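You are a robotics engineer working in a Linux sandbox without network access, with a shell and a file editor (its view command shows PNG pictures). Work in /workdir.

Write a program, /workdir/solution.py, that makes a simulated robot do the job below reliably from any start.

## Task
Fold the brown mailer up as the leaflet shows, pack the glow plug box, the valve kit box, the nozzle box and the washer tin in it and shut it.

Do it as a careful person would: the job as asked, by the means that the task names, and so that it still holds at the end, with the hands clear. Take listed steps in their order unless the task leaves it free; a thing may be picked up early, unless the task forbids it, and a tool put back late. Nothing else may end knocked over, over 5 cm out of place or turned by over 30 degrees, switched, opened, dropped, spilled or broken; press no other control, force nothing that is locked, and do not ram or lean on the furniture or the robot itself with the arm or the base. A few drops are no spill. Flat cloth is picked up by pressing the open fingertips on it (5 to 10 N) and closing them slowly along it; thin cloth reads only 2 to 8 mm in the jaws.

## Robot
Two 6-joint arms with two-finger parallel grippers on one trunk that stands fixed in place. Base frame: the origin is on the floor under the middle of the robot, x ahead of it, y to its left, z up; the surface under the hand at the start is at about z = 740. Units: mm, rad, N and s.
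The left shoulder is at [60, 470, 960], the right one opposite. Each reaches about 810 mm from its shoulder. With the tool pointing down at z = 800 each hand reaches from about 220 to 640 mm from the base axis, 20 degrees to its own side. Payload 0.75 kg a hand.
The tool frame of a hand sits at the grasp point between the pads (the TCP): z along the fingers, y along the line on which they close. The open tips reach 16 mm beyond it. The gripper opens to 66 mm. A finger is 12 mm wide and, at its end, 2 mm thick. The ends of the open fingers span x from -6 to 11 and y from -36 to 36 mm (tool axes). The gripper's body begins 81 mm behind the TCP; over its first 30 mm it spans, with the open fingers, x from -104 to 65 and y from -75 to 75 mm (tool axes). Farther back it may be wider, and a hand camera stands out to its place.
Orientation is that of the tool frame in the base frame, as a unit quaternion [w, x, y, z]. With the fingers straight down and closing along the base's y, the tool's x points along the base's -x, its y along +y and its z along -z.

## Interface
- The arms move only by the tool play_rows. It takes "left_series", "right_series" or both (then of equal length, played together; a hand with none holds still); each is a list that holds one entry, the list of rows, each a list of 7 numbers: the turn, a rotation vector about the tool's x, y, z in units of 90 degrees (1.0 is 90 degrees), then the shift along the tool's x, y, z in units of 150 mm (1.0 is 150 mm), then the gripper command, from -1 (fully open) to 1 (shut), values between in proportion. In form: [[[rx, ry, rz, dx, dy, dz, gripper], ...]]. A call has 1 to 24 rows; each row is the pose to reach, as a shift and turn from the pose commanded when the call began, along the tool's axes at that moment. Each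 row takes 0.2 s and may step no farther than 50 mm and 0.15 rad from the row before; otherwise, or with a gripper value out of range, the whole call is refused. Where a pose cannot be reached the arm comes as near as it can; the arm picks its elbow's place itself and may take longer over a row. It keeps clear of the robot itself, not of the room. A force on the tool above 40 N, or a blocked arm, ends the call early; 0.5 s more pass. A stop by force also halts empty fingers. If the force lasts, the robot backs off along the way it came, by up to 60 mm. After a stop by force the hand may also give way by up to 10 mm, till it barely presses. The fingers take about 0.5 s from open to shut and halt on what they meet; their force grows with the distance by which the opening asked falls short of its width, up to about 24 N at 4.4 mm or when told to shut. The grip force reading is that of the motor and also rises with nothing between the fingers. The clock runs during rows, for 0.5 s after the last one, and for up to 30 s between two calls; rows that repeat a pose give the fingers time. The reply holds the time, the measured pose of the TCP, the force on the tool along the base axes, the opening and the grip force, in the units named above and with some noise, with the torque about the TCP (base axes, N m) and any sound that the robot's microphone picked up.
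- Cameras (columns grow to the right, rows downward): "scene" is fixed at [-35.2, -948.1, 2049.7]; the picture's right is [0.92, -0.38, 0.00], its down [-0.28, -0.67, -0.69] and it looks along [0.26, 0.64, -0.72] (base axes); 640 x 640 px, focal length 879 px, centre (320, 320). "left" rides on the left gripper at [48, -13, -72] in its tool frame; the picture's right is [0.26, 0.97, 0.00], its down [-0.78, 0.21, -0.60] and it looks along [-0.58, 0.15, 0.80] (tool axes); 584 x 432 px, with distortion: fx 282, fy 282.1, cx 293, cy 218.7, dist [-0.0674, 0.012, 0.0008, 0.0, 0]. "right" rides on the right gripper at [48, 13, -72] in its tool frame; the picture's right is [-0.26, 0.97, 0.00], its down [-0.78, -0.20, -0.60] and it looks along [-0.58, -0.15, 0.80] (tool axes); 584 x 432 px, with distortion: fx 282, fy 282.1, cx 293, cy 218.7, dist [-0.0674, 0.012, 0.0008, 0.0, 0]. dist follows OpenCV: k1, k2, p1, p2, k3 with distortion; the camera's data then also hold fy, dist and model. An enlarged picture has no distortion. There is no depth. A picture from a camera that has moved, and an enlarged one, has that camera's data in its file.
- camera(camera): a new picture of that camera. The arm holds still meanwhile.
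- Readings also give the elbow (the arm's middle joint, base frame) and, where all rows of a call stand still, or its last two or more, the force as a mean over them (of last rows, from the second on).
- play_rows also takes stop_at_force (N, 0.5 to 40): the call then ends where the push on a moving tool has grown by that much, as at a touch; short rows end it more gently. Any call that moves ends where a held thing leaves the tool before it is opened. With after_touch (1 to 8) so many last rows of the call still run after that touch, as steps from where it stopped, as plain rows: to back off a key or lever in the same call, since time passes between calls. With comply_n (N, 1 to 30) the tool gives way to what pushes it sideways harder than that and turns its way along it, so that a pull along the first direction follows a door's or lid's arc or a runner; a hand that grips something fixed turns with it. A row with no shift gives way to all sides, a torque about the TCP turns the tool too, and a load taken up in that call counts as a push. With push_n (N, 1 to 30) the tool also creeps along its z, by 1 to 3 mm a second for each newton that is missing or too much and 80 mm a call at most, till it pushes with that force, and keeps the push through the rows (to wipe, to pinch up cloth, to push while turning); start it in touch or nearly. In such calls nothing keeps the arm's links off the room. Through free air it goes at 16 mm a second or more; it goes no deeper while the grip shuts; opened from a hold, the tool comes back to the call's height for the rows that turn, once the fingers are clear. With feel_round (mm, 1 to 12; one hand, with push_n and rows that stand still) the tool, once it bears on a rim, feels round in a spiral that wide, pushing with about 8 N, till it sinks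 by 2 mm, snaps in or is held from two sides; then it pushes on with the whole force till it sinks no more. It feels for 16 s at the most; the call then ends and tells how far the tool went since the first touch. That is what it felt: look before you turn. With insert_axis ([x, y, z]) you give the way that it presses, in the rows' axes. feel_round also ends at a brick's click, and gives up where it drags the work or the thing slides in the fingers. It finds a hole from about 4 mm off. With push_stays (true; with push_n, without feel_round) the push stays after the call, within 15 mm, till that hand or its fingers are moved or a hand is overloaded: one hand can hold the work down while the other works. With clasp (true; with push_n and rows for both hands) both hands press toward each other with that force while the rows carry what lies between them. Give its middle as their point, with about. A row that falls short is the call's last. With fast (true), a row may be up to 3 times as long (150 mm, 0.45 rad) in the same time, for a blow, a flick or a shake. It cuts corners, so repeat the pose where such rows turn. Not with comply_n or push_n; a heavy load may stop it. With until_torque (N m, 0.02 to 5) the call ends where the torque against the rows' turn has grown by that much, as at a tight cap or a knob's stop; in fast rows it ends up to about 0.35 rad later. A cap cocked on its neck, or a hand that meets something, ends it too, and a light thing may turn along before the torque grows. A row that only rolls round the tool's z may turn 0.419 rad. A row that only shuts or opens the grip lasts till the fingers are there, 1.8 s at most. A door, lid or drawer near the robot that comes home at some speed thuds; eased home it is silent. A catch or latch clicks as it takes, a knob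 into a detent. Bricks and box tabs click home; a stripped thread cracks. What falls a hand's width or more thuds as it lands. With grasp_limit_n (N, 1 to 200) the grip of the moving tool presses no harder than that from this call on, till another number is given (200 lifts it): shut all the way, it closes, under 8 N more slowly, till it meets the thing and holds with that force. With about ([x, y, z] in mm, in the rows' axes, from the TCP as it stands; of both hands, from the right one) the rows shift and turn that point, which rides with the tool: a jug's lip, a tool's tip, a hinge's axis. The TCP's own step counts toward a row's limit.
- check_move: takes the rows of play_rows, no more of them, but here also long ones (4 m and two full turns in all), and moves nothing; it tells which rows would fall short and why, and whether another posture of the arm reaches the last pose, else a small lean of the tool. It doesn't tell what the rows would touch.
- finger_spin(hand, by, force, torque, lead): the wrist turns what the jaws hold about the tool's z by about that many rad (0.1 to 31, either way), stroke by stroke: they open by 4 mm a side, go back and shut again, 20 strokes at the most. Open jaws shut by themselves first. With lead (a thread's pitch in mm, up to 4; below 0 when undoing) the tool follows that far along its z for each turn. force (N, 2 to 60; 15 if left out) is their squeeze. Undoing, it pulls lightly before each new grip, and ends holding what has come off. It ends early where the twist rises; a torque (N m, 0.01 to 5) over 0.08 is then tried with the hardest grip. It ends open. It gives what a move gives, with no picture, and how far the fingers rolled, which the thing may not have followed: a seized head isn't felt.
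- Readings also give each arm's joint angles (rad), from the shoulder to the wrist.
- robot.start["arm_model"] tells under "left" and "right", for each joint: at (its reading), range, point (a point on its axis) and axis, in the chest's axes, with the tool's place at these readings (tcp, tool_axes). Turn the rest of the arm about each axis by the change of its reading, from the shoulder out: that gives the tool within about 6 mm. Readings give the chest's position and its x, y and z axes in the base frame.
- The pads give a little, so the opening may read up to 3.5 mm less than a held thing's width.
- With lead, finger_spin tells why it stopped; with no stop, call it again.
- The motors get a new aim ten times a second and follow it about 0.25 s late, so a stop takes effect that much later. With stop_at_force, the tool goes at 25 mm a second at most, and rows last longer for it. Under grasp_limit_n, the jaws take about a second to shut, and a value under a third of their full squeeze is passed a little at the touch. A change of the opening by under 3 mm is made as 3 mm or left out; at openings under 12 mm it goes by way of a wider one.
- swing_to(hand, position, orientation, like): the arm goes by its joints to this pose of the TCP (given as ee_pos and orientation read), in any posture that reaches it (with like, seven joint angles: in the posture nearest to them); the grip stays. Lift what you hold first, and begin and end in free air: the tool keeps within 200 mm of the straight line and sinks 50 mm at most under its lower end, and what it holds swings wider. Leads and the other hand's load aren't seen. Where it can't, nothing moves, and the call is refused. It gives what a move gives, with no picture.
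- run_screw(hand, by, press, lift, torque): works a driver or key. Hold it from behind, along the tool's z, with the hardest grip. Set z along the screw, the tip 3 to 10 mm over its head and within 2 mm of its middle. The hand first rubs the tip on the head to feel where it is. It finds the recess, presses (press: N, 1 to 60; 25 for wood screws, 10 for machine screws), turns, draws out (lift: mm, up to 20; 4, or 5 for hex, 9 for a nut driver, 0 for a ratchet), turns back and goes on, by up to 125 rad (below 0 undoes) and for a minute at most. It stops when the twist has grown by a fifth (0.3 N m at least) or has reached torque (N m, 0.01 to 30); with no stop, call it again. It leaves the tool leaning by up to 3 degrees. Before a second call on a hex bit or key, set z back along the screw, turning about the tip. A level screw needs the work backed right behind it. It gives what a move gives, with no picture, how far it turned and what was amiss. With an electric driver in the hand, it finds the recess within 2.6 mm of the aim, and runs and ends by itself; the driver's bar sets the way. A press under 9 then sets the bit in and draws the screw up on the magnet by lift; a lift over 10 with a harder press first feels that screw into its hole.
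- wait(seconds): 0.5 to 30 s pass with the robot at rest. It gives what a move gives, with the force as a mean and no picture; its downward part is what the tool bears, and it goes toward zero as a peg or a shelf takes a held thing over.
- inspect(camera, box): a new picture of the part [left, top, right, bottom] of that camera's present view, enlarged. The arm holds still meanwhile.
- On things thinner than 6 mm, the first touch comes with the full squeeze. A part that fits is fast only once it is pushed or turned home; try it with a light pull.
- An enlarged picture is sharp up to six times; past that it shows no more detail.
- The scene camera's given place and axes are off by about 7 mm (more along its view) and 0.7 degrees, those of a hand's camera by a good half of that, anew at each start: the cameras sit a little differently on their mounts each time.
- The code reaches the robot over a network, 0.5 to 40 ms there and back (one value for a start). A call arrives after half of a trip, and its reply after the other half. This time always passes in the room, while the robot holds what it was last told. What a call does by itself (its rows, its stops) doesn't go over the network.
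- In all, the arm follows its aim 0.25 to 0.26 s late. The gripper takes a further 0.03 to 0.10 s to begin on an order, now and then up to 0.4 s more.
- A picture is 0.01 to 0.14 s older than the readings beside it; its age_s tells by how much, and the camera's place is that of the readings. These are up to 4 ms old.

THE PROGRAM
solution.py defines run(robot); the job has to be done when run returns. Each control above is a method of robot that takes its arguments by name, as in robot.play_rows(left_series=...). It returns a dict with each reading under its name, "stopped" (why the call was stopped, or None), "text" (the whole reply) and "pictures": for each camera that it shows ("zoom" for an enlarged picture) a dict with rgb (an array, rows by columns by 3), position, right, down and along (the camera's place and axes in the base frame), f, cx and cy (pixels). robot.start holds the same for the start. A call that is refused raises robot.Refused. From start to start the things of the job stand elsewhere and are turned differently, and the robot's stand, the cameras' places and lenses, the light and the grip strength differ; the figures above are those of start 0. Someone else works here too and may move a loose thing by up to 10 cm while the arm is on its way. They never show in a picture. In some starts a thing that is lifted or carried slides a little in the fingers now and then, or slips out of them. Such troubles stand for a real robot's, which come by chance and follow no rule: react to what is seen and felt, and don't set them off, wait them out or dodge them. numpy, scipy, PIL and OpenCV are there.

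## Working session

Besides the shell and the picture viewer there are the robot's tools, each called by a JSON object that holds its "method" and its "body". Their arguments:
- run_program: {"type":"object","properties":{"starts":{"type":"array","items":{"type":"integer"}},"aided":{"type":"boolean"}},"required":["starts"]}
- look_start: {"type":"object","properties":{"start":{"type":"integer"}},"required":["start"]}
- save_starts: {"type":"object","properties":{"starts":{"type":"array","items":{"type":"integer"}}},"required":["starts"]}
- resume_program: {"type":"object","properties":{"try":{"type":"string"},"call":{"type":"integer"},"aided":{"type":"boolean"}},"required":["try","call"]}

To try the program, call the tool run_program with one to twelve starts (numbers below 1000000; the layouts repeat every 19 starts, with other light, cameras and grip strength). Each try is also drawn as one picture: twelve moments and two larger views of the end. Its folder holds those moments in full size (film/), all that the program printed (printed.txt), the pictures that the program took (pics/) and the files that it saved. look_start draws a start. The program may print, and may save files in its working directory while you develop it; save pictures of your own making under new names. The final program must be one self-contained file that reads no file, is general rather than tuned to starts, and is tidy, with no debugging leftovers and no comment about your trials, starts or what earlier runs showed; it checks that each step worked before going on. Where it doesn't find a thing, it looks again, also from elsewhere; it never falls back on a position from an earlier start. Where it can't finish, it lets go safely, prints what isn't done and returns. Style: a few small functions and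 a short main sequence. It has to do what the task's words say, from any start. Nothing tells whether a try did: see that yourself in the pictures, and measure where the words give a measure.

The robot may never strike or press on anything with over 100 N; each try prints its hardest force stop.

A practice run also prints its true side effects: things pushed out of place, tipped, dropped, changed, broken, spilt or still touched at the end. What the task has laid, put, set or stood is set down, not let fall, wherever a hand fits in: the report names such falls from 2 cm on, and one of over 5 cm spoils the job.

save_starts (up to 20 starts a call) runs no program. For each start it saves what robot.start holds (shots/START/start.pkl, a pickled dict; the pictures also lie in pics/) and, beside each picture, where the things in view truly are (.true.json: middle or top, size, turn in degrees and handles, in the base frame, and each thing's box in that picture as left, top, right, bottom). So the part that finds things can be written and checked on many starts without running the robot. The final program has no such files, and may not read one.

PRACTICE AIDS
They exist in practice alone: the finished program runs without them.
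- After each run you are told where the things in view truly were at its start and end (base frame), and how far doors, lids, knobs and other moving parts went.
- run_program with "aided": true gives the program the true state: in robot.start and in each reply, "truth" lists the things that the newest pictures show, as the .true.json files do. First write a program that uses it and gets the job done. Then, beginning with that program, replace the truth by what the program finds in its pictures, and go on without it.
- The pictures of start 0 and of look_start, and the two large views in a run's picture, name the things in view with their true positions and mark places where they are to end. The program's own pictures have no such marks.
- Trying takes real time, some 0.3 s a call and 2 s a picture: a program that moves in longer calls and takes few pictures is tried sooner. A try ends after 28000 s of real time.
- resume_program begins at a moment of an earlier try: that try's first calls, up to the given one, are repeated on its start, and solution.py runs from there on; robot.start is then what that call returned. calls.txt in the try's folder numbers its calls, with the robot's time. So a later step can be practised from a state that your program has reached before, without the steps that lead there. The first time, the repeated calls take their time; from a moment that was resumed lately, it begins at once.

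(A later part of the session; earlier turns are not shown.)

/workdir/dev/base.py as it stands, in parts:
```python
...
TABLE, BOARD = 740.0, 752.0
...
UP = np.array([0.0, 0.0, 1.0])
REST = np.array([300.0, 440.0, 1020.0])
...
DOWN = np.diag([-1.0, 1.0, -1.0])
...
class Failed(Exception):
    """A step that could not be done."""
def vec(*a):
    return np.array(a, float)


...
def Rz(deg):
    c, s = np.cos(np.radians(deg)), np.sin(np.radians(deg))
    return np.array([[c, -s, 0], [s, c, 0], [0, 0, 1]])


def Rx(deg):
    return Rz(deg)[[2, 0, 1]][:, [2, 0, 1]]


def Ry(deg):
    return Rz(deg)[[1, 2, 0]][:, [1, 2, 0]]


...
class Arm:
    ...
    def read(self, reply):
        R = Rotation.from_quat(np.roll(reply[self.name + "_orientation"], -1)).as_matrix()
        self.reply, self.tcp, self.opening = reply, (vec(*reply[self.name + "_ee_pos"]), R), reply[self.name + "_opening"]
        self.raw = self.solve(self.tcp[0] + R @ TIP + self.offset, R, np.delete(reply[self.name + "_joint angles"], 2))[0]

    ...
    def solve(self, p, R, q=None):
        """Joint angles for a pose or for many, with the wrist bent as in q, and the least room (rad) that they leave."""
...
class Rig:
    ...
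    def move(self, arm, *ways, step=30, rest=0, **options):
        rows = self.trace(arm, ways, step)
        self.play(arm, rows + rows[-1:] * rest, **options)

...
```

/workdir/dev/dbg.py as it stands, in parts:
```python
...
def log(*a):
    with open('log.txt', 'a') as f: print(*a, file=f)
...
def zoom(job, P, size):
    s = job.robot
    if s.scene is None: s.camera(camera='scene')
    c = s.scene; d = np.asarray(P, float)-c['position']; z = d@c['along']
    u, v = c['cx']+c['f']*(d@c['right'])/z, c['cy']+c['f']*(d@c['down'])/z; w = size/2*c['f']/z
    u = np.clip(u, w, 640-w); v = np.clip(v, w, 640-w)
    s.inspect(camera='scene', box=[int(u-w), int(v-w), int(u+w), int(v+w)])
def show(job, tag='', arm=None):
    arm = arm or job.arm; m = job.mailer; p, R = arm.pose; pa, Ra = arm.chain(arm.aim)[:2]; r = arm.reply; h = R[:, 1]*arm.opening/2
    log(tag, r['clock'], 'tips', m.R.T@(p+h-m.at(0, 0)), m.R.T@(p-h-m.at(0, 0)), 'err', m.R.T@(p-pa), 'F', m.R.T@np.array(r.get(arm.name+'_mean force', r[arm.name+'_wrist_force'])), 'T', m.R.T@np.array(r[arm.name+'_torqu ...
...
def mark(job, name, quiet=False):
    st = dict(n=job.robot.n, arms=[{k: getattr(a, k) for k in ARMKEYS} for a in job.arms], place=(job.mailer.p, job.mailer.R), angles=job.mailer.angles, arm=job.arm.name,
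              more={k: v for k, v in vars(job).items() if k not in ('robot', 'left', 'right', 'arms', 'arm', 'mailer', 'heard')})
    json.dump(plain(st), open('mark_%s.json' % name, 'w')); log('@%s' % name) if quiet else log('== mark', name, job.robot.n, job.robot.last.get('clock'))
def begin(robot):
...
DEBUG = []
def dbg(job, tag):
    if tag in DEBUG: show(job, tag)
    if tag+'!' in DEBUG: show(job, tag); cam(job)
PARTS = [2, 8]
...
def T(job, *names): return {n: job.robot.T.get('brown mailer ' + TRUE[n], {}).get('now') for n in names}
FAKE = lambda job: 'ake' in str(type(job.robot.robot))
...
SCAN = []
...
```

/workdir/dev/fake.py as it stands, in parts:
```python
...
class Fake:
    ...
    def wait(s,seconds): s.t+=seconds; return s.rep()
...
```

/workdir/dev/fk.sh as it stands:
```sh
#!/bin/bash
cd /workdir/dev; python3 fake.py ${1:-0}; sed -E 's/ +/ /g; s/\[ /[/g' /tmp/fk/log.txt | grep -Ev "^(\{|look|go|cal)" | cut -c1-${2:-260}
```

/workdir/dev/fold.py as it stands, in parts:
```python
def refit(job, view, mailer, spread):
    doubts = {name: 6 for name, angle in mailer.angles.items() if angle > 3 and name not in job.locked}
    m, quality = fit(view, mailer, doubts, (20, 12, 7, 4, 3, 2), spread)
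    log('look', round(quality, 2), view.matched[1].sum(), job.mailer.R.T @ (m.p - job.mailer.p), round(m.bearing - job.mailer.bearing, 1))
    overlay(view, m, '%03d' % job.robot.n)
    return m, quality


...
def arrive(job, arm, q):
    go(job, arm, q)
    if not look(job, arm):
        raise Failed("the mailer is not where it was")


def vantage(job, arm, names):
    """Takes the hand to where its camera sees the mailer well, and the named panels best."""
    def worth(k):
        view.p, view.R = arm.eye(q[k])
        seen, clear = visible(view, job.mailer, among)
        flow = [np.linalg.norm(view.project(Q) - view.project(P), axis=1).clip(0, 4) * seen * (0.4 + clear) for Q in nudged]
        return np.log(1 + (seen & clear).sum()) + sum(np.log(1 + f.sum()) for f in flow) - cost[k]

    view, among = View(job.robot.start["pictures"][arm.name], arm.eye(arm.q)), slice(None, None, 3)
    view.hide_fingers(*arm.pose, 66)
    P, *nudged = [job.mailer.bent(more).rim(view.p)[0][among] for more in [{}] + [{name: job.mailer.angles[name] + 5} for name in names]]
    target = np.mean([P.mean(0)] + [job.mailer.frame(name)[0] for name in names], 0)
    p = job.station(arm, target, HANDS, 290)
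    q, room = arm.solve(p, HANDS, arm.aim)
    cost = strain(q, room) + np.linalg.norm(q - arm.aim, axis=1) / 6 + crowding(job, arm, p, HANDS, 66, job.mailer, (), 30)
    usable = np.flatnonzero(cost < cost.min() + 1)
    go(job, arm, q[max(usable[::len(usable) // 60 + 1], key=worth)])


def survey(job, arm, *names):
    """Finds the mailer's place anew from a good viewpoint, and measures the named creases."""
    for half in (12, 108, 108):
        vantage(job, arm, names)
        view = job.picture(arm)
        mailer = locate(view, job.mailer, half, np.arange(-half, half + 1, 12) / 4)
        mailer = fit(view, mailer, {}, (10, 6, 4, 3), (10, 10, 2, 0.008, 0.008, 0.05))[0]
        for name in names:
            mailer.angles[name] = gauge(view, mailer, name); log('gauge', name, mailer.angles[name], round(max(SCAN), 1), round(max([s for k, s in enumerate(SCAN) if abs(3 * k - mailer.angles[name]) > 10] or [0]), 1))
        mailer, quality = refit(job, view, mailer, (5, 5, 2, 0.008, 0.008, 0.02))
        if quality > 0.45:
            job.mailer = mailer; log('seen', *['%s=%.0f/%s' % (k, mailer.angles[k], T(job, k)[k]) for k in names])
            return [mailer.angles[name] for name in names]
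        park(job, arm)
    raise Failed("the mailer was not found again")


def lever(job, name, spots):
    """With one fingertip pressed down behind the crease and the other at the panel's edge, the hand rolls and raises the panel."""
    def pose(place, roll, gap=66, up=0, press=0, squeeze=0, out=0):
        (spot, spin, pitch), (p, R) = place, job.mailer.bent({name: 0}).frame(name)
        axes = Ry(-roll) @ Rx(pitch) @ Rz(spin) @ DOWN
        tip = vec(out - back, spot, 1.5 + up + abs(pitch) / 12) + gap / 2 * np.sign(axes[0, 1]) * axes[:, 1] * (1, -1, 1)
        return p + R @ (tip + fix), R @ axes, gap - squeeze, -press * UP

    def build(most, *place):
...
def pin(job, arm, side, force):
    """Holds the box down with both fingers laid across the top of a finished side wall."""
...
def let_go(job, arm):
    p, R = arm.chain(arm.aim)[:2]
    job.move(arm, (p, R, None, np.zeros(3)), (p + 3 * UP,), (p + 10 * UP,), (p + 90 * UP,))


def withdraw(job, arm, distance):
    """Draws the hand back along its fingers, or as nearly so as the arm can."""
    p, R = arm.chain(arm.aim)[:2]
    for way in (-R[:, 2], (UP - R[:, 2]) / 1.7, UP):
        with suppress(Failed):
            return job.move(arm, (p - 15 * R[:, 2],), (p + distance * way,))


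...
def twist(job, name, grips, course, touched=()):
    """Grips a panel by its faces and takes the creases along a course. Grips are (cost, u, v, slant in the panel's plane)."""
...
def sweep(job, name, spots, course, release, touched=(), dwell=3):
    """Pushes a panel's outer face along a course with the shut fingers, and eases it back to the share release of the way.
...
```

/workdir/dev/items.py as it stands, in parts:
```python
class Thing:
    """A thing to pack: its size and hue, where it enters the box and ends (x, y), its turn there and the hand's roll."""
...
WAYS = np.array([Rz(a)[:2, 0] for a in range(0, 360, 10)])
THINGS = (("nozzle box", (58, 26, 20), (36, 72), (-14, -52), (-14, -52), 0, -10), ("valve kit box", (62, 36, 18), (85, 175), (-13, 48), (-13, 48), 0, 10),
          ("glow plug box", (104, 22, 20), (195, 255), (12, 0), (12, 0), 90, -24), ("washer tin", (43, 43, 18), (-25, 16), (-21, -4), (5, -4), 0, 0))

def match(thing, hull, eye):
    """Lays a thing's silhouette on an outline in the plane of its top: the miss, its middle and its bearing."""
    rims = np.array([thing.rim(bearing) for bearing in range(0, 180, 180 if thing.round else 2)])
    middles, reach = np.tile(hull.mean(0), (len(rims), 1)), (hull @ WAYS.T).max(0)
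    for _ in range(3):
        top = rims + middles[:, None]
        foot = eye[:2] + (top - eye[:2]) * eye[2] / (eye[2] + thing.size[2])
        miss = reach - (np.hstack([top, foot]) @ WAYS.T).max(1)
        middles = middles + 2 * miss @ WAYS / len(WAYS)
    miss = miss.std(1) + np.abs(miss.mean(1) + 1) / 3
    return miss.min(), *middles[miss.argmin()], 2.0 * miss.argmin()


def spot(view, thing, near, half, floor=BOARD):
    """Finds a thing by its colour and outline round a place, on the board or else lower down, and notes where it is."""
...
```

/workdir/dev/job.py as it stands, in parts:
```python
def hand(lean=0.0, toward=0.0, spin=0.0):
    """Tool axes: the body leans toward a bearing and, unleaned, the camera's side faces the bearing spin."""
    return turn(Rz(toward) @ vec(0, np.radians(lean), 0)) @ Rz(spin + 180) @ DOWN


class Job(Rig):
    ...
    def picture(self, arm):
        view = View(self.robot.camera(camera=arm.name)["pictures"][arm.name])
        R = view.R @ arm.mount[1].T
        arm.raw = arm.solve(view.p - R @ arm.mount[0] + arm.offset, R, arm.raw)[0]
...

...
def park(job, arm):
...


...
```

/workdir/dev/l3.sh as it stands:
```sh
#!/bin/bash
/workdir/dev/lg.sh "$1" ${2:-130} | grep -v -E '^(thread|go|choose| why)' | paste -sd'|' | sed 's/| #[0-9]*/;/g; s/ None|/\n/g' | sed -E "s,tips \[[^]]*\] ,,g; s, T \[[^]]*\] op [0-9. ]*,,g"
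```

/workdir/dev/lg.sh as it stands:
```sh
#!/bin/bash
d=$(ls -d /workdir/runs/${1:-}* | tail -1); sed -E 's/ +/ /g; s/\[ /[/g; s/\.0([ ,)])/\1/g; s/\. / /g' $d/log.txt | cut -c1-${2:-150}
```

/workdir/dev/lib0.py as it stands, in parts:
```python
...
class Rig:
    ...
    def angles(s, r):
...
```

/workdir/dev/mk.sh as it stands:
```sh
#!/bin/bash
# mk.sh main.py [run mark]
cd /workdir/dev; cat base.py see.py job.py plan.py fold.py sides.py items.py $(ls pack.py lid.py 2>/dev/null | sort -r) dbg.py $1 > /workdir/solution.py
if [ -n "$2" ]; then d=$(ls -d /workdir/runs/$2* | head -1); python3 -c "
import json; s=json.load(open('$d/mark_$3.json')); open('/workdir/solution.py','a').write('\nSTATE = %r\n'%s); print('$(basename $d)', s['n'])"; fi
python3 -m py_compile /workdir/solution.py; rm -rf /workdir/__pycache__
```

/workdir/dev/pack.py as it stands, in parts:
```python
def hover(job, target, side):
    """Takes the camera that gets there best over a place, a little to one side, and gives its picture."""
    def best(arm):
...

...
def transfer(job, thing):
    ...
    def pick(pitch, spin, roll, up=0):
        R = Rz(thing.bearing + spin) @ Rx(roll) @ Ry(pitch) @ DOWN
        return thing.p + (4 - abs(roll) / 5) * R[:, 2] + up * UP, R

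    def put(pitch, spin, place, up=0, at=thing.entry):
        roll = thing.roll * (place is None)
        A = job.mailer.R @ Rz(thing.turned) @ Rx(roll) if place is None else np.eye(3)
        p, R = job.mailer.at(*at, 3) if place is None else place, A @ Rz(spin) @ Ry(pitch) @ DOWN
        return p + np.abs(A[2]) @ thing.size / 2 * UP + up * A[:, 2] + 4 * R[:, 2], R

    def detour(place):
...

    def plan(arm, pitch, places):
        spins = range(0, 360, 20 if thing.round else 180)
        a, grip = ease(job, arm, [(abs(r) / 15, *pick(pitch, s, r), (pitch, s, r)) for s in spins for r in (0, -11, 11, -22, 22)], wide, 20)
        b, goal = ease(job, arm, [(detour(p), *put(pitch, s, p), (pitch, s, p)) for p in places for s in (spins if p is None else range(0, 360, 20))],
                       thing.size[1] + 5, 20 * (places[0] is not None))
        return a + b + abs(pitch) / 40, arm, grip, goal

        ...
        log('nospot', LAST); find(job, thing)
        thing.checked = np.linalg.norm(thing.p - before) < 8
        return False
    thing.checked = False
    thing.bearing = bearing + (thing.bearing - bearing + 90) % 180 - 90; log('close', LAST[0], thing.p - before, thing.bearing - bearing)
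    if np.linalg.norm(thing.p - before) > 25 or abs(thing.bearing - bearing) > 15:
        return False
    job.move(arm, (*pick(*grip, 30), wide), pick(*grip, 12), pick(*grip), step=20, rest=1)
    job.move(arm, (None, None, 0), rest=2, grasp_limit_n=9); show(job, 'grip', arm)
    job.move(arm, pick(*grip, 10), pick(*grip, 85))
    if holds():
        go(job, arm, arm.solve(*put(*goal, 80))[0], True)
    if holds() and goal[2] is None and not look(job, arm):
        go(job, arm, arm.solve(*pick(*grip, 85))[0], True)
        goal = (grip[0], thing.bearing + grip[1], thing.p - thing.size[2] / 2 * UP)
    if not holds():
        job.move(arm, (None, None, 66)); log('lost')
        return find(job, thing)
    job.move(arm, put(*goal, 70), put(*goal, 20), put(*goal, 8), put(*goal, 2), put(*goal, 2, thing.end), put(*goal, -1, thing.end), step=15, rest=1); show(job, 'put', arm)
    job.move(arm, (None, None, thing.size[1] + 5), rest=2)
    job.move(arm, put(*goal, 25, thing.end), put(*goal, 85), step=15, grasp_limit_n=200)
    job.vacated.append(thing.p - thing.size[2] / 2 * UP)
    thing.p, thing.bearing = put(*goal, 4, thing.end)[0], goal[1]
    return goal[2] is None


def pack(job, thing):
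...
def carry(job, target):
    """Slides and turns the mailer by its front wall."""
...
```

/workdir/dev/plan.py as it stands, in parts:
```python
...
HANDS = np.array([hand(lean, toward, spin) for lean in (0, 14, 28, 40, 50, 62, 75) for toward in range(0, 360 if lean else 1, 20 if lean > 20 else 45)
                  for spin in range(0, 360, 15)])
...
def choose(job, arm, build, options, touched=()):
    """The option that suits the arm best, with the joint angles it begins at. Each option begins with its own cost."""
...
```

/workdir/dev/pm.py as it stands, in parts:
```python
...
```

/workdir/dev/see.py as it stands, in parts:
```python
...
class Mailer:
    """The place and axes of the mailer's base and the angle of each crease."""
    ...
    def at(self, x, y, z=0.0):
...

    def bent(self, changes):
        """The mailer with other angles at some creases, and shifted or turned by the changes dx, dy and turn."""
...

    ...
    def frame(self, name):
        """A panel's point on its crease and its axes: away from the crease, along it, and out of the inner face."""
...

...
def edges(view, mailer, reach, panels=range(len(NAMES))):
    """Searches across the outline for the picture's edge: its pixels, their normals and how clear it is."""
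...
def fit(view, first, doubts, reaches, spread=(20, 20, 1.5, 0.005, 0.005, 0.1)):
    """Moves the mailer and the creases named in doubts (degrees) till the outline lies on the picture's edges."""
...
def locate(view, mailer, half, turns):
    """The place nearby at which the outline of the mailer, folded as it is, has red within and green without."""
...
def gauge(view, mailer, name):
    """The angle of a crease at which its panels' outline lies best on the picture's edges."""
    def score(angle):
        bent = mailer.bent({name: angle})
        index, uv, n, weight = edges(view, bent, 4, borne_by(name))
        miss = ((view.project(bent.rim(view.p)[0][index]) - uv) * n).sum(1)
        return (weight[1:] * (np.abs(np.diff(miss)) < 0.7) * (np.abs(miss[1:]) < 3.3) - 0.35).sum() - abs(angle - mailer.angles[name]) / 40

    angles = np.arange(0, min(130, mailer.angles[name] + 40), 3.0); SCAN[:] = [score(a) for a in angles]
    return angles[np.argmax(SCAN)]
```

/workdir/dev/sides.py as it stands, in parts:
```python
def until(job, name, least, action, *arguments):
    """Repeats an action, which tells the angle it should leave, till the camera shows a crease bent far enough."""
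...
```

```bash
cd /workdir/dev; python3 - <<'EOF'
s=open('items.py').read()
a=s.index("THINGS = ("); b=s.index("\n\n\ndef match")
s=s[:a]+'''THINGS = (("glow plug box", (104, 22, 20), (195, 255), (12, 0), (12, 0), 90, -24),
          ("washer tin", (43, 43, 18), (-25, 16), (-22, -4), (4, -4), 0, 0),
          ("nozzle box", (58, 26, 20), (36, 72), (-13, -52), (-13, -52), 0, -10),
          ("valve kit box", (62, 36, 18), (85, 175), (-12, 48), (-12, 48), 0, 10))'''+s[b:]
open('items.py','w').write(s)
s=open('pack.py').read()
s=s.replace("rest=2, grasp_limit_n=9","rest=8, grasp_limit_n=9").replace("(4 - abs(roll) / 5)","(3 - abs(roll) / 5)").replace("+ 4 * R[:, 2], R","+ 3 * R[:, 2], R")
s=s.replace("put(*goal, 4, thing.end)[0], goal[1]","put(*goal, 3, thing.end)[0], goal[1] * (not thing.round)")
open('pack.py','w').write(s)
EOF
cat > lid.py <<'EOF'


def fold_wing(job, name, v):
    sweep(job, name, [(0, (41, 38), v)], {name: (job.mailer.angles[name] - 14, 174)}, 0.55, ["lid"], 5)
    return 95


def crease_flap(job):
    grips = [(0, 28, 62 * np.sin(np.radians(slant)), slant) for slant in range(-90, 91, 15)]
    twist(job, "flap", grips, {"flap": (job.mailer.angles["flap"], 118, 64, 62), "lid": (job.mailer.angles["lid"], 0, 54, 30)}, ["lid"])


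def shut(job):
    """Pinches the ridge between lid and flap, which steers the flap in behind the front wall, and presses the lid home."""
    def state(row):
        return job.mailer.bent({"lid": row[0], "flap": row[1]})

    def pose(row, pitch, flip, out=0):
        (crease, flap), lid = state(row).frame("flap"), state(row).frame("lid")[1]
        front, back = crease + flap @ vec(28, 0, -1.5), crease + lid @ vec(-34, 0, -1.5)
        x, _, z = (back - front) @ job.mailer.R
        axes = job.mailer.R @ Ry(-np.degrees(np.arctan2(z, x))) @ Rx(pitch)
        return (front + back) / 2 + (out + abs(pitch) / 12) * axes[:, 2], axes @ Rz(90 * flip) @ DOWN, min(66, np.hypot(x, z) + row[2]), -row[3] * UP

    def build(*option):
        return [pose(course[0], *option, 50)] + [pose(row, *option) for row in course], [job.mailer, *map(state, course)]

    arm, lid, flap = job.arm, job.mailer.angles["lid"], job.mailer.angles["flap"]
    course = np.array([(lid - 4, flap, 10, 0), (42, 72, 0, 0), (52, 108, -1, 0), (62, 113, -1, 0), (70, 108, -1, 0), (74, 75, 0, 0),
                       (81, 40, 0, 0), (90, 0, 0, 0), (91, -6, 0, 12)])
    option, like = choose(job, arm, build, [(abs(pitch) / 30, pitch, flip) for pitch in range(-30, 31, 10) for flip in (1, -1)], ["lid", "flap", "front"])
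    arrive(job, arm, like)
    job.move(arm, pose(course[0], *option), step=15)
    fine = np.vstack([np.linspace(a, b, 5)[1:] for a, b in zip(course, course[1:])])
    for part in np.array_split(fine, PARTS[1]):
        job.move(arm, *[pose(row, *option) for row in part], step=8); show(job, 'shut')
    job.move(arm, (), rest=10)
    let_go(job, arm)
    job.mailer = state((90, 90))
EOF
cat > m15.py <<'EOF'
def run(robot):
    job = begin(robot); L, Rt = job.arms; PARTS[0] = 1
    survey(job, L, 'lid')
    job.things, job.vacated = [Thing(*t) for t in THINGS], []
    for t in job.things[:]:
        if FAKE(job): tt = [x for x in job.robot.robot.things if x['name'] == t.name][0]; t.p, t.bearing = vec(*tt['centre']), tt['yaw']
    for t in job.things[:]:
        if FAKE(job): job.robot.robot.least = t.size[1]
        pack(job, t); mark(job, t.name[:4])
    if FAKE(job): job.robot.robot.least = 2.5
    hover(job, job.mailer.p, 0); mark(job, 'packed'); PARTS[0] = 3
    for arm, other, side, far, v in ((L, Rt, 'L', 'R', 15), (Rt, L, 'R', 'L', -15)):
        job.arm = arm; park(job, arm)
        pin(job, other, far, 15)
        job.mailer.angles['wing' + side] = fold_wing(job, 'wing' + side, v); survey(job, arm, 'wing' + side)
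        let_go(job, other)
    park(job, Rt); job.arm = L; mark(job, 'wings'); PARTS[0] = 5
    crease_flap(job); mark(job, 'flap'); zoom(job, job.mailer.at(0, 0, 70), 300)
    shut(job); park(job, L); job.robot.wait(seconds=3); zoom(job, job.mailer.at(0, 0, 50), 300); mark(job, 'shut')
EOF
./mk.sh m15.py 076 c3;  ./fk.sh 0 300 | grep -v -E "^(@|grip|put|close|transfer|shut|\[)"
```

```text
076_start0 467
0 FAILED Failed('the left hand has no way to get there') [('run', 1437), ('crease_flap', 1272), ('twist', 922), ('choose', 706)]
gauge lid 0.0 72.1 -0.4
seen lid=0/None
== mark glow 494 58.9
== mark wash 519 115.7
== mark nozz 543 168.6
== mark valv 567 220.7
hover left 0.5
== mark packed 569 224.60000000000002
choose 1.21 [62, -8, 0]
pin 238.6 tips [-37.8 -78.7 65.2] [9.8 -85.4 65.2] err [-0. -0. -0.2] F [-0.1 -1. -0.1] T [0. 0.4 0.1] op 48.0 0.0
thread 2.22 [(0.1, 63, 60, -35), (0.1, 63, 60, -35), (0.0, 63, 60, -35), (0.0, 76, 60, -35), (0.0, 76, 60, -35), (0.0, 76, 60, -35), (0.0, 76, 60, -35), (0.0, 76, 60, -35), (0.0, 76, 60, -35), (0.0, 76, 60, -35), (0.0, 76, 60, -35), (0.0, 76, 80, -5), (0.0, 76, 100, 25), (0.0, 76, 100, 10)]
clearance 37 0.16
gauge wingL 93.0 11.4 -0.4
seen wingL=95/None
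choose 0.96 [62, 8, 0]
pin 285.4 tips [9.8 85.3 65.5] [-37.7 78.6 65.5] err [0. -0. -0.] F [-0.9 -0.3 1. ] T [-0.1 -0.3 -0.1] op 48.0 0.1
thread 11.32 [(1.4, 61, -120, 130), (1.8, 61, -120, 145), (1.4, 61, -120, 145), (1.0, 61, -120, 145), (0.7, 61, -120, 145), (0.4, 61, -120, 145), (0.3, 61, -120, 145), (0.3, 61, -120, 145), (0.4, 61, -120, 145), (0.4, 61, -120, 145), (0.5, 61, -120, 145), (0.5, 61, -120, 145), (0.6, 61, -120, 145), 
clearance 24 0.81
gauge wingR 96.0 13.4 -0.3
seen wingR=95/None
== mark wings 608 319.6
choose 6 None
 why (28, np.float64(-62.0), -90, -1) ['99.0[0.9 1.4 0.2 -1.5 2.8 1.6]', '99.0[0.9 1.4 0.2 -1.5 2.8 1.6]', '99.0[0.9 1.4 0.2 -1.5 2.8 1.6]', '99.0[0.9 1.4 0.2 -1.5 2.8 2.1]', '99.0[0.9 1.4 0.2 -1.5 2.8 2.5]', '99.0[0.9 1.4 0.2 -1.4 2.8 3. ]', 'JUMP99.0[0.9 1.5 0.2 -1.4 2.8 -2.8]wingR/f=1.6', '99.0[0
 why (28, np.float64(-62.0), -90, 1) ['99.0[0.9 1.4 0.2 -1.5 2.8 -1.5]', '99.0[0.9 1.4 0.2 -1.5 2.8 -1.5]', '99.0[0.9 1.4 0.2 -1.5 2.8 -1.5]', '99.0[0.9 1.4 0.2 -1.5 2.8 -1. ]', '99.0[0.9 1.4 0.2 -1.4 2.8 -0.6]', '99.0[0.9 1.4 0.2 -1.4 2.8 -0.2]', '99.0[0.9 1.5 0.2 -1.4 2.8 0.3]wingR/f=4.4', '99.0[0
```

```bash
cd /workdir/dev; cat > m16.py <<'EOF'
def run(robot):
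    job = begin(robot); L, Rt = job.arms; job.mailer.angles.update(front=90, back=90, wingL=95, wingR=95); park(job, L)
    for bearing in (20, -10):
      for slant in (-30,0,30,45,60,75,90):
        job.mailer = Mailer(vec(370, 190, TABLE), Rz(bearing), {**job.mailer.angles, 'lid':0,'flap':0}); log(bearing, slant)
        with suppress(Failed): twist(job, "flap", [(0, 30, 55 * np.sin(np.radians(slant)), slant)], {"flap": (0, 118, 64, 62), "lid": (0, 0, 54, 30)}, ["lid"])
EOF
./mk.sh m16.py 076 c3;  ./fk.sh 0 900 | grep -v -E "^(@|grip|\[)" | sed -E "s/'', //g; s/np.float64\([^)]*\), //; s/\[[-0-9. ]*\]//g" | cut -c1-170
```

```text
076_start0 467
ok 0 1 calls 0 pics 2 s
20 -30
choose 6 None
 why (30, -30, -1) ['99.0', 'JUMP99.0', '99.0topR=15.0', '99.0room=16.0', '99.0room=16.0', '']
 why (30, -30, 1) ['99.0', '99.0innerR=16.0', '99.0front earR=11.6', '99.0room=16.0', '']
20 0
choose 6 None
 why (30, 0, -1) ['JUMP', 'room=16.0', 'room=16.0', 'room=16.0', '']
 why (30, 0, 1) ['room=16.0', 'room=16.0', 'room=16.0', '']
20 30
choose 6 None
 why (30, 30, -1) ['JUMP', 'room=16.0', 'room=16.0', 'room=16.0', '']
 why (30, 30, 1) ['JUMP', 'room=16.0', 'room=16.0', 'room=16.0', '']
20 45
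choose 6 None
 why (30, 45, -1) ['JUMP99.0', 'wingL/f=5.2', '99.0room=16.0', '99.0room=16.0', '99.0room=16.0', '']
 why (30, 45, 1) ['JUMP99.0', 'wingL/f=5.2', '99.0room=16.0', '99.0room=16.0', '99.0room=16.0', '']
20 60
choose 6 None
 why (30, 60, -1) ['wingL/f=4.2', 'wingL/f=16.0', '99.0room=16.0', 'JUMP99.0room=16.0', '99.0']
 why (30, 60, 1) ['JUMP', '99.0wingL/f=3.3', 'wingL/f=16.0', '99.0room=16.0', 'JUMP99.0room=16.0', '99.0']
20 75
choose 6 None
 why (30, 75, -1) ['wingL/f=5.0', 'wingL/f=16.0', 'room=9.8', 'room=16.0', '']
 why (30, 75, 1) ['99.0', 'JUMP', 'wingL/f=2.9', 'wingL/f=16.0', 'room=16.0', '99.0room=16.0', '']
20 90
choose 6 None
 why (30, 90, -1) ['wingL/f=6.1', 'wingL/f=16.0', 'wingL/f=4.8', 'room=4.3', '']
 why (30, 90, 1) ['JUMP99.0', 'wingL/f=5.7', 'wingL/f=16.0', 'room=3.5', 'room=16.0', '']
-10 -30
choose 6 None
 why (30, -30, -1) ['99.0', 'JUMP99.0', 'room=16.0', 'room=16.0', 'room=16.0', '']
 why (30, -30, 1) ['99.0', 'room=16.0', 'room=16.0', 'room=16.0', '']
-10 0
choose 6 None
 why (30, 0, -1) ['JUMP99.0', 'room=16.0', 'room=16.0', '99.0room=16.0', '']
 why (30, 0, 1) ['room=16.0', 'room=16.0', '99.0room=16.0', '']
-10 30
choose 6 None
 why (30, 30, -1) ['JUMP', '99.0', 'innerL=16.0', '99.0room=16.0', '99.0room=16.0', 'JUMP99.0']
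 why (30, 30, 1) ['JUMP', '99.0', 'topL=16.0', '99.0room=16.0', 'JUMP99.0room=16.0', '99.0']
-10 45
choose 6 None
 why (30, 45, -1) ['wingL/f=5.2', 'wingL/f=16.0', 'room=11.3', '99.0room=16.0', '']
 why (30, 45, 1) ['JUMP', 'wingL/f=5.2', 'wingL/f=16.0', 'room=11.1', '99.0room=16.0', '']
-10 60
choose 6 None
 why (30, 60, -1) ['wingL/f=4.2', 'wingL/f=16.0', 'room=16.0', 'room=16.0', 'room=1.8']
 why (30, 60, 1) ['JUMP', 'wingL/f=3.3', 'wingL/f=16.0', 'room=16.0', 'room=16.0', '']
-10 75
choose 6 None
 why (30, 75, -1) ['wingL/f=5.0', 'wingL/f=16.0', 'room=16.0', 'room=16.0', 'room=3.1']
 why (30, 75, 1) ['JUMP', 'wingL/f=2.9', 'wingL/f=16.0', 'room=16.0', 'room=16.0', 'room=2.9']
-10 90
choose 6 None
 why (30, 90, -1) ['wingL/f=6.1', 'wingL/f=16.0', 'wingL/f=4.8', 'room=16.0', 'room=1.9']
 why (30, 90, 1) ['JUMP', 'wingL/f=5.7', 'wingL/f=16.0', 'room=13.7', 'room=16.0', 'room=2.4']
```

```bash
cd /workdir/dev; python3 - <<'EOF'
s=open('lid.py').read()
a=s.index("def crease_flap"); b=s.index("def shut")
s=s[:a]+'''def fold_flap(job, name):
    if job.mailer.angles[name] < 30:
        grips = [(abs(slant) / 40 + abs(v) / 60, 30, v, slant) for slant in range(-30, 31, 15) for v in (0, -20, 20)]
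        twist(job, name, grips, {name: (job.mailer.angles[name], 84, 42), "lid": (job.mailer.angles["lid"], -6, 0)}, ["lid"])
    sweep(job, name, [(0, 38, 0)], {name: (job.mailer.angles[name] - 10, 118), "lid": (job.mailer.angles["lid"], 4)}, 0.3, ["lid"], 0.5)
    return 62


'''+s[b:]
s=s.replace('''        axes = job.mailer.R @ Ry(-np.degrees(np.arctan2(z, x))) @ Rx(pitch)
        return (front + back) / 2 + (out + abs(pitch) / 12) * axes[:, 2], axes @ Rz(90 * flip) @ DOWN, min(66, np.hypot(x, z) + row[2]), -row[3] * UP
''','''        axes, gap = job.mailer.R @ Ry(-np.degrees(np.arctan2(max(z, 0), x))) @ Rx(pitch), min(66, np.hypot(x, z) + row[2])
        return front + axes @ vec(gap / 2, 0, out + abs(pitch) / 12), axes @ Rz(90 * flip) @ DOWN, gap, -row[3] * UP
''')
s=s.replace("(lid - 4, flap, 10, 0), (42, 72, 0, 0),","(lid - 2, flap - 4, 10, 0), (lid + 10, 80, 5, 0), (42, 78, 0, 0),")
open('lid.py','w').write(s)
s=open('m15.py').read()
s=s.replace("crease_flap(job);","job.mailer.angles['flap'] = fold_flap(job, 'flap'); survey(job, L, 'lid', 'flap');").replace("PARTS[0] = 5","PARTS[0] = 3")
open('m15.py','w').write(s)
EOF
./mk.sh m15.py 076 c3;  ./fk.sh 0 250 | grep -v -E "^(@|grip|put|close|transfer|shut|\[)" | sed -n '1p;/wings/,$p'
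```

```text
076_start0 467
ok 0 156 calls 25 pics 395 s
== mark wings 608 319.6
choose 0.0 [30, 0, 0, 1]
thread 0.08 [(0.0, 29, 41, 160), (0.0, 28, 21, 160), (0.0, 28, 21, 160), (0.0, 28, 21, 160), (0.0, 28, 21, 160), (0.0, 28, 21, 160), (0.0, 28, 21, 160), (0.0, 28, 21, 160)]
clearance 47 0.01
gauge lid 0.0 99.5 -52.4
gauge flap 63.0 48.7 3.4
seen lid=0/None flap=64/None
== mark flap 632 365.5
choose 0.0 [0, -1]
== mark shut 650 394.9
```

{"method": "resume_program", "body": {"try": "076_start0", "call": 467, "aided": true}}

```text
start 0: the program crashed; ended at 1309 s after 134 calls; force stops 0; side effects: none; picture: runs/078_start0/film.png
truly, at the start (base frame, mm): brown mailer middle [368.0, 226.0, 741.0], turned -86.0 degrees; glow plug box middle [544.0, -130.0, 762.0], turned -83.0 degrees; brown mailer inside top [372.0, 227.0, 743.0], turned -86.0 degrees; valve kit box middle [478.0, -105.0, 761.0], turned -83.0 degrees; nozzle box middle [362.0, -106.0, 762.0], turned -89.0 degrees; washer tin middle [418.0, -182.0, 761.0], turned -86.0 degrees; spares board middle [452.0, -137.0, 746.0], turned -86.0 degrees; blue cloth middle [396.0, -345.0, 758.0], its own corners [[513.0, -305.0, 751.0], [476.0, -386.0, 741.0], [299.0, -335.0, 741.0], [396.0, -254.0, 748.0]], 26% lying open; brown mailer right front ear middle [294.0, 108.0, 741.0], turned to -0.0 degrees (shut 90.0, open 0.0); brown mailer right outer wall middle [376.0, 104.0, 741.0], turned to -0.0 degrees (shut 90.0, open 0.0); brown mailer right wall top middle [378.0, 72.0, 741.0], turned to 0.0 degrees (shut 90.0, open 0.0); brown mailer front wall middle [285.0, 221.0, 741.0], turned to 0.0 degrees (shut 90.0, open 0.0); brown mailer right inner wall middle [380.0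, 40.0, 741.0], turned to 0.0 degrees (shut 90.0, open 0.0); brown mailer right back ear middle [456.0, 118.0, 741.0], turned to 0.0 degrees (shut 90.0, open 0.0); brown mailer back wall middle [451.0, 232.0, 741.0], turned to -0.0 degrees (shut 90.0, open 0.0); brown mailer left front ear middle [279.0, 335.0, 741.0], turned to -0.0 degrees (shut 90.0, open 0.0)
truly, at the end (base frame, mm): brown mailer middle [374.0, 183.0, 741.0], turned -52.0 degrees; glow plug box middle [394.0, 199.0, 753.0], turned 129.0 degrees; brown mailer inside top [377.0, 186.0, 743.0], turned -52.0 degrees; valve kit box middle [327.0, 212.0, 752.0], turned 37.0 degrees; nozzle box middle [387.0, 129.0, 753.0], turned 37.0 degrees; washer tin middle [369.0, 177.0, 752.0], turned -135.0 degrees; brown mailer left lid wing middle [352.0, 296.0, 853.0], turned to 1.4 degrees (shut 90.0, open 0.0); orange t-shirt middle [367.0, 603.0, 783.0], its own corners (two of the hem, then the upper outer ends) [[249.0, 595.0, 749.0], [405.0, 622.0, 745.0], [277.0, 481.0, 756.0], [284.0, 678.0, 749.0]], the middle of its top edge [500.0, 541.0, 746.0], 14% lying open; brown mailer tuck flap middle [413.0, 213.0, 930.0], turned to -1.0 degrees (shut 90.0, open 0.0); brown mailer lid middle [415.0, 215.0, 852.0], turned to 1.4 degrees (shut 90.0, open 0.0); laundry tray middle [375.0, 596.0, 762.0], turned -86.0 degrees; brown mailer left back ear middle [343.0, 273.0, 769.0], turned to 89.5 degrees (shut 90.0, open 0.0); brown mailer left wall top middle [319.0, 255.0, 799.0], turned to 93.8 degrees (shut 90.0, open 0.0); brown mailer back wall middle [417.0, 216.0, 771.0], turned to 90.6 degrees (shut 90.0, open 0.0); brown mailer left outer wall middle [317.0, 258.0, 771.0], turned to 89.5 degrees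 (shut 90.0, open 0.0); brown mailer left inner wall middle [322.0, 252.0, 771.0], turned to 85.5 degrees (shut 90.0, open 0.0)
truly, parts that move: brown mailer right front ear turns from 90 (shut) to 0 (open) degrees: -0 at the start, -0 to 89.5 on the way, 89.5 at the end; brown mailer right outer wall turns from 90 (shut) to 0 (open) degrees: -0 at the start, -0 to 90.1 on the way, 89.6 at the end; brown mailer right wall top turns from 90 (shut) to 0 (open) degrees: 0 at the start, 0 to 82 on the way, 82 at the end; brown mailer front wall turns from 90 (shut) to 0 (open) degrees: 0 at the start, 0 to 90.6 on the way, 89.5 at the end; brown mailer right inner wall turns from 90 (shut) to 0 (open) degrees: 0 at the start, 0 to 98.6 on the way, 97.3 at the end; brown mailer right back ear turns from 90 (shut) to 0 (open) degrees: 0 at the start, 0 to 89.5 on the way, 89.5 at the end; brown mailer back wall turns from 90 (shut) to 0 (open) degrees: -0 at the start, -0 to 91 on the way, 90.6 at the end; brown mailer left front ear turns from 90 (shut) to 0 (open) degrees: -0 at the start, -0 to 89.5 on the way, 89.5 at the end
Traceback (most recent call last):
  File "solution.py", line 1436, in run
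    pin(job, other, far, 15)
    ~~~^^^^^^^^^^^^^^^^^^^^^
  File "solution.py", line 880, in pin
    option, like = choose(job, arm, lambda *o: ([pose(*o, 55), pose(*o)], [job.mailer] * 2), options, job.locked)
                   ~~~~~~^^^^^^^^^^^^^^^^^^^^^^^^^^^^^^^^^^^^^^^^^^^^^^^^^^^^^^^^^^^^^^^^^^^^^^^^^^^^^^^^^^^^^^^^
  File "solution.py", line 706, in choose
    raise Failed(f"the {arm.name} hand has no way to get there")
<run_path>.Failed: the left hand has no way to get there
```

```bash
cd /workdir/dev; ./l3.sh "" 160 | sed -E 's/\|@[0-9]+//g; s/\|(transfer|close|grip |hover)[^|;]*//g; s/ err \[[^]]*\]//g'; python3 pm.py last 2 0.8 zoom
```

```text
 #468 FW=90 RWT=81 LWT=94 RIW=99 ROW=90 LIW=85 BW=89 LOW=90 x=382 y=195 z=741 yaw=21 nox=362 noy=-106 noz=762 vax=478 vay=-105 vaz=761 glx=544 gly=-130 glz=762 |gauge lid 0 37.7 -0.4|look 0.74 237 [0.9 1.6 1.5] 0.4|seen lid=0/-0.8; RFE=90 RBE=90|find glow [532.4 -132.9 762 ] 96 wash [404.3 -183.8 761 ] 0 nozz [349.2 -109.2 762 ] 92 valv [466.7 -107.2 761 ] 96; glz=851; glx=331 gly=5 glz=834; glz=752|put 1034.8 [-109.6 -169.8 4.1] F [-0.6 0.5 1.6]; LBE=90; gly=2 glz=836; glx=371 gly=171 glz=882 glt=25; glx=364 gly=192 glz=832|look 0.13 4 [0 -0.6 0.2] -0.0; glx=395 gly=201 glz=758|put 1063.5 [5.1 -1.5 9.4] F [-1.1 5.7 2.2]; glx=398 glz=755 glt=12; glt=0|== mark glow 497 1066.4; waz=847; wax=333 way=3 waz=830; waz=750|put 1087 [-115.3 -142.7 3.9] F [1.7 1.9 2.2]; wax=408 way=29|lost|find wash [399.2 26.8 749 ] 0; waz=834; wax=401 way=80 waz=1043 wat=22; wax=377 way=174 waz=938 wat=14; LFE=90 wax=362 way=189 waz=831 wat=1|look 0.33 42 [0 0.8 0.4] -0.2; x=395 y=199 glx=417 gly=209 wax=387 way=193 waz=753|put 1136.3 [2.8 16.2 9.8] F [-3.6 5 0.8]|== mark wash 530 1139.3; noy=-103 noz=848; nox=331 noy=3 noz=832; noy=5 noz=753|put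 1159.4 [-114.4 -149.3 6.1] F [1.9 1 2.1]; noz=750; noy=2 noz=840; nox=395 noy=126 noz=953 not=22; nox=383 noy=158 noz=834 not=10|look 0.41 36 [0.1 -1.3 0.7] 0.9; nox=392 noy=141 noz=769 not=38|put 1190.2 [-10.4 -43.7 17.6] F [-3 5.6 13 ]; noz=753 not=0|== mark nozz 553 1193.0; vax=475; vax=478 vaz=848; vax=329 vay=3 vaz=832; vaz=751|put 1213.5 [-104.7 -174.7 3.5] F [2 0.8 1.4]; vay=5; vaz=836; vax=359 vay=99 vaz=1020 vat=34; vax=362 vay=222 vaz=851 vat=9; vax=357 vay=227 vaz=835 vat=11|look 0.43 31 [-1.7 -1.8 0.2] 0.8; vay=235 vaz=768 vat=33|put 1245.6 [-9.7 64.8 21.5] F [-1.4 1.1 14.9]; x=391 vax=354 vaz=752 vat=0 glx=414 wax=384; nox=389 vay=238|== mark valv 577 1248.4|== mark packed 579
@580|look 0.63 143 [9.1 0.3 -0.4] 0.9|pin 1266.2 [9.7 -84.7 66.7] F [-10 -3.5 11.9]|clearance 36 0.16|look 0.71 102 [-1.9 -0.2 0.6] 0.3; L=5 LLW=9 x=386 y=195 yaw=26 vax=346 vay=232 glx=408 wax=379 way=190; LLW=1 x=380 y=188 yaw=33 noy=133 vax=335 vay=221 glx=401 gly=202 wax=373 way=182; L=2 x=376 y=185 yaw=36 noy=130 vax=330 vay=215 glx=397 wax=370 way=178; vax=327 vay=212 glx=394 gly=199|gauge wingL 114 -0.5 -0.8|look 0.2 86 [-12.1 -4.6 -0.9] 6.6|gauge wingL 69 0.8 0.1|look 0.57 234 [-17.5 -8.5 0.1] 14.9|seen wingL=69/1.4Traceback (most recent call last):
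  File "/workdir/dev/pm.py", line 7, in <module>
    cv2.imwrite('/workdir/pics/m.png',np.vstack([np.hstack(ims[i:i+cols]) for i in range(0,len(ims),cols)])); print(len(fs))
                                      ~~~~~~~~~^^^^^^^^^^^^^^^^^^^^^^^^^^^^^^^^^^^^^^^^^^^^^^^^^^^^^^^^^^^^
    return _nx.concatenate(arrs, 0, dtype=dtype, casting=casting)
           ~~~~~~~~~~~~~~~^^^^^^^^^^^^^^^^^^^^^^^^^^^^^^^^^^^^^^^
ValueError: need at least one array to concatenate
```

```bash
cd /workdir/dev; cat > lid.py <<'EOF'


def pinch(job, name, spot, course, pitches, touched=()):
    """Bends a crease between the fingertips, which follow a spot on the panel and one on its parent, given by (u, v, the way back from the crease).

    A row of the course holds the lid's angle, the crease's angle, the jaws' slack, the hand's least tilt against the parent and its push."""
    def state(row):
        return job.mailer.bent({"lid": row[0], name: row[1]})

    def pose(row, pitch, flip, out=0):
        (crease, bent), flat = state(row).frame(name), state((row[0], 0)).frame(name)[1]
        tip = bent @ vec(*spot[:2], -1.5)
        x, _, z = tip @ flat + vec(spot[2], 0, 1.5)
        axes, gap = flat @ Ry(-max(row[3], np.degrees(np.arctan2(z, x)))) @ Rx(pitch), min(66, np.hypot(x, z) + row[2])
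        return crease + tip - axes @ vec(gap / 2, 0, out + abs(pitch) / 12), axes @ Rz(90 * flip), gap, -row[4] * UP

    def build(*option):
        return [pose(course[0], *option, 50)] + [pose(row, *option) for row in course], [job.mailer, *map(state, course)]

    option, like = choose(job, job.arm, build, [(abs(pitch) / 40, pitch, flip) for pitch in pitches for flip in (1, -1)], ["lid", name, *touched])
    arrive(job, job.arm, like)
    job.move(job.arm, pose(course[0], *option), step=15)
    for part in np.array_split(np.vstack([np.linspace(a, b, 5)[1:] for a, b in zip(course, course[1:])]), PARTS[1]):
        job.move(job.arm, *[pose(row, *option) for row in part], step=8); dbg(job, 'pinch')


def fold_wing(job, name):
    s, lid = 1 if name[-1] == "L" else -1, job.mailer.angles["lid"]
    if job.mailer.angles[name] < 55:
        grips = [(abs(slant - 45) / 30, 33, 3 * s, -slant * s) for slant in range(15, 76, 10)]
        twist(job, name, grips, {name: (job.mailer.angles[name], 126, 66)}, ["lid"])
    course = [(job.mailer.angles[name] - 6, 8), (90, 0), (130, 0), (168, 0), *[(168, 0)] * 3, (130, 3), (96, 12)]
    pinch(job, name, (32, 6 * s, 32), [(lid, angle, slack, 55, 0) for angle, slack in course], range(-60, 61, 10))
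    withdraw(job, job.arm, 70)
    return 96


def fold_flap(job, name):
    if job.mailer.angles[name] < 30:
        grips = [(abs(slant) / 40 + abs(v) / 60, 30, v, slant) for slant in range(-30, 31, 15) for v in (0, -20, 20)]
        twist(job, name, grips, {name: (job.mailer.angles[name], 84, 42), "lid": (job.mailer.angles["lid"], -6, 0)}, ["lid"])
    sweep(job, name, [(0, 38, 0)], {name: (job.mailer.angles[name] - 10, 118), "lid": (job.mailer.angles["lid"], 4)}, 0.3, ["lid"], 0.5)
    return 62


def shut(job):
    """Pinches the ridge between lid and flap, which steers the flap in behind the front wall; then the rear finger presses the lid home."""
    lid, flap = job.mailer.angles["lid"], job.mailer.angles["flap"]
    course = [(lid - 2, flap - 4, 10, 0), (lid + 10, 80, 5, 0), (42, 78, 0, 0), (52, 108, -1, 0), (62, 113, -1, 0), (70, 108, -1, 0),
              (74, 75, 0, 0), (81, 40, 0, 0), (90, 0, 0, 0), *[(91, -6, 0, 12)] * 3]
    pinch(job, "flap", (28, 0, 34), [(lid, flap, slack, 90 - lid - push / 3, push) for lid, flap, slack, push in course], range(-30, 31, 10), ["front"])
    let_go(job, job.arm)
    job.mailer = job.mailer.bent({"lid": 90, "flap": 90})
EOF
python3 - <<'EOF'
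s=open('/workdir/dev/pack.py').read()
s=s.replace("[(detour(p), *put(pitch, s, p), (pitch, s, p))","[(detour(p), *put(pitch, s, p, 0, thing.end), (pitch, s, p))")
open('/workdir/dev/pack.py','w').write(s)
s=open('/workdir/dev/see.py').read()
s=s.replace('''lies best on the picture's edges."""
    def score''','''lies best on the picture's edges, and how well."""
    def score''')
s=s.replace('''    angles = np.arange(0, min(130, mailer.angles[name] + 40), 3.0); SCAN[:] = [score(a) for a in angles]
    return angles[np.argmax(SCAN)]''','''    return max((score(angle), angle) for angle in np.arange(0, min(130, mailer.angles[name] + 40), 3.0))[::-1]''')
open('/workdir/dev/see.py','w').write(s)
s=open('/workdir/dev/fold.py').read()
s=s.replace('''def vantage(job, arm, names):
    """Takes the hand to where its camera sees the mailer well, and the named panels best."""''','''def vantage(job, arm, names, tried):
    """Takes the hand to a new place from which its camera sees the mailer well, and the named panels best."""''')
s=s.replace('''    usable = np.flatnonzero(cost < cost.min() + 1)''','''    cost += sum((2 - np.linalg.norm(p + HANDS @ arm.mount[0] - eye, axis=1) / 90).clip(0, 1) * 3 for eye in tried)
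    usable = np.flatnonzero(cost < cost.min() + 1)''')
a=s.index("    for half in (12, 108, 108):"); b=s.index("def lever")
s=s[:a]+'''    tried, half = [], 18
    for _ in range(5):
        vantage(job, arm, names, tried)
        view, scores = job.picture(arm), {}
        tried.append(view.p)
        mailer = locate(view, job.mailer, half, np.arange(-half, half + 1, 9) / 3)
        mailer = fit(view, mailer, {}, (10, 6, 4, 3), (10, 10, 2, 0.008, 0.008, 0.05))[0]
        for name in names:
            angle, scores[name] = gauge(view, mailer, name); log('gauge', name, angle, round(scores[name], 1), T(job, name)[name])
            if scores[name] > 2:
                mailer.angles[name] = angle
        mailer, quality = refit(job, view, mailer, (5, 5, 2, 0.008, 0.008, 0.02))
        if quality > 0.45:
            job.mailer, names = mailer, [name for name in names if scores[name] <= 2]
            if not names:
                return
        half = 18 if quality > 0.45 else 108
    raise Failed("the mailer could not be made out")


'''+s[b:]
open('/workdir/dev/fold.py','w').write(s)
EOF
cat > m16.py <<'EOF'
def run(robot):
    job = begin(robot); L, Rt = job.arms; park(job, L); A = dict(job.mailer.angles); PARTS[:] = 1, 1
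    import builtins; global explain; explain = lambda *a: None
    for bearing in range(-60, 220, 30):
        out = []
        for f in (lambda: fold_wing(job, 'wingL'), lambda: fold_wing(job, 'wingR'), lambda: fold_flap(job, 'flap'), lambda: (job.mailer.angles.update(flap=62, wingL=95, wingR=95), shut(job))):
            job.mailer = Mailer(vec(380, 190, TABLE), Rz(bearing), A); log('B', bearing)
            try: f()
            except Failed as e: log('choose X')
            L.aim = L.solve(REST, hand(0, 0, 180))[0]; park(job, L)
EOF
./mk.sh m16.py 078 packed;  ./fk.sh 0 900 | grep -E "^(B|choose|ok|0 F)" | sed 's/choose //' | paste -sd' ' | sed -E 's/B (-?[0-9]+)/\n\1/g; s/, /,/g' | awk '{k=$1; $1=""; a[k]=a[k] " |" $0; if(!(k in s)){s[k]=1; o[n++]=k}} END{for(i=0;i<n;i++) print o[i], a[o[i]]}'
```

```text
078_start0 579
ok  | 0 365 calls 46 pics 960 s
-60  | 6 None X | 3.46 [33,-3,25,-1] 1.74 [40,-1] | 0.41 [30,0,15,-1] | 0.46 [10,-1]
-30  | 6 None X | 6 None X | 0.47 [30,0,-15,1] | 0.54 [-20,1]
0  | 0.87 [33,3,-25,1] 0.76 [-10,1] | 6 None X | 0.0 [30,0,0,1] | 0.16 [0,1]
30  | 1.33 [33,3,-25,1] 0.69 [-10,1] | 6 None X | 0.0 [30,0,0,1] | 0.0 [0,1]
60  | 5.69 [33,3,-65,-1] 0.65 [-10,1] | 6 None X | 0.32 [30,0,0,1] | 0.0 [0,1]
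90  | 0.66 [33,3,-45,-1] 1.56 [-40,1] | 6 None X | 1.09 [30,0,30,-1] | 0.04 [0,-1]
120  | 0.84 [33,3,-45,-1] 1.0 [-40,1] | 3.2 [33,-3,55,1] X | 6 None X | 0.26 [0,-1]
150  | 3.88 [33,3,-55,-1] X | 1.36 [33,-3,45,1] X | 6 None X | 0.29 [0,1]
180  | 5.6 [33,3,-65,-1] X | 1.14 [33,-3,45,1] 0.9 [10,-1] | 1.3 [30,0,-30,1] | 0.11 [0,1]
210  | 6 None X | 1.14 [33,-3,35,-1] 1.43 [40,-1] | 0.5 [30,0,-15,-1] | 0.0 [0,-1]
```

```bash
cd /workdir/dev; cat > m17.py <<'EOF'
def run(robot):
    job = begin(robot); L, Rt = job.arms; PARTS[:] = 3, 4
    pin(job, Rt, 'R', 15)
    until(job, 'wingL', 90, fold_wing); mark(job, 'wl')
    let_go(job, Rt); park(job, Rt)
    carry(job, Mailer(vec(370, 190, TABLE), Rz(192)))
    until(job, 'wingR', 90, fold_wing); mark(job, 'wr')
    carry(job, Mailer(vec(370, 190, TABLE), Rz(20)))
    until(job, 'flap', 50, fold_flap); mark(job, 'flap'); zoom(job, job.mailer.at(0, 0, 70), 300); PARTS[1] = 11; DEBUG[:] = ['pinch']
    shut(job); park(job, L); job.robot.wait(seconds=3); zoom(job, job.mailer.at(0, 0, 50), 300); mark(job, 'shut')
EOF
./mk.sh m17.py 078 packed;  ./fk.sh 0 200 | grep -E "^(B|choose|ok|0 F| why)"
```

```text
078_start0 579
ok 0 106 calls 14 pics 242 s
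choose 2.06 [62, -8, 180]
choose 1.1 [33, 3, -25, 1]
choose 0.75 [-30, 1]
choose 0.0 [34, 0, 0, -1]
choose 0.98 [33, -3, 35, 1]
choose 1.62 [30, -1]
choose 0.0 [34, 0, 0, -1]
choose 0.0 [30, 0, 0, 1]
choose 0.0 [0, 1]
```

```bash
cd /workdir/dev; sed -i "s/^    until(job, 'wingR', 90, fold_wing); mark(job, 'wr')/    park(job, L); pin(job, Rt, 'L', 15); until(job, 'wingR', 90, fold_wing); mark(job, 'wr'); let_go(job, Rt); park(job, Rt)/" m17.py; ./mk.sh m17.py 078 packed;  ./fk.sh 0 200 | grep -E "^(B|choose|ok|0 F| why)" | paste -sd' '
```

```text
078_start0 579
ok 0 112 calls 15 pics 256 s choose 2.06 [62, -8, 180] choose 1.1 [33, 3, -25, 1] choose 0.75 [-30, 1] choose 0.0 [34, 0, 0, -1] choose 1.78 [62, 0, 0] choose 1.0 [33, -3, 35, 1] choose 1.57 [30, -1] choose 0.0 [34, 0, 0, -1] choose 0.0 [30, 0, 0, 1] choose 0.0 [0, 1]
```

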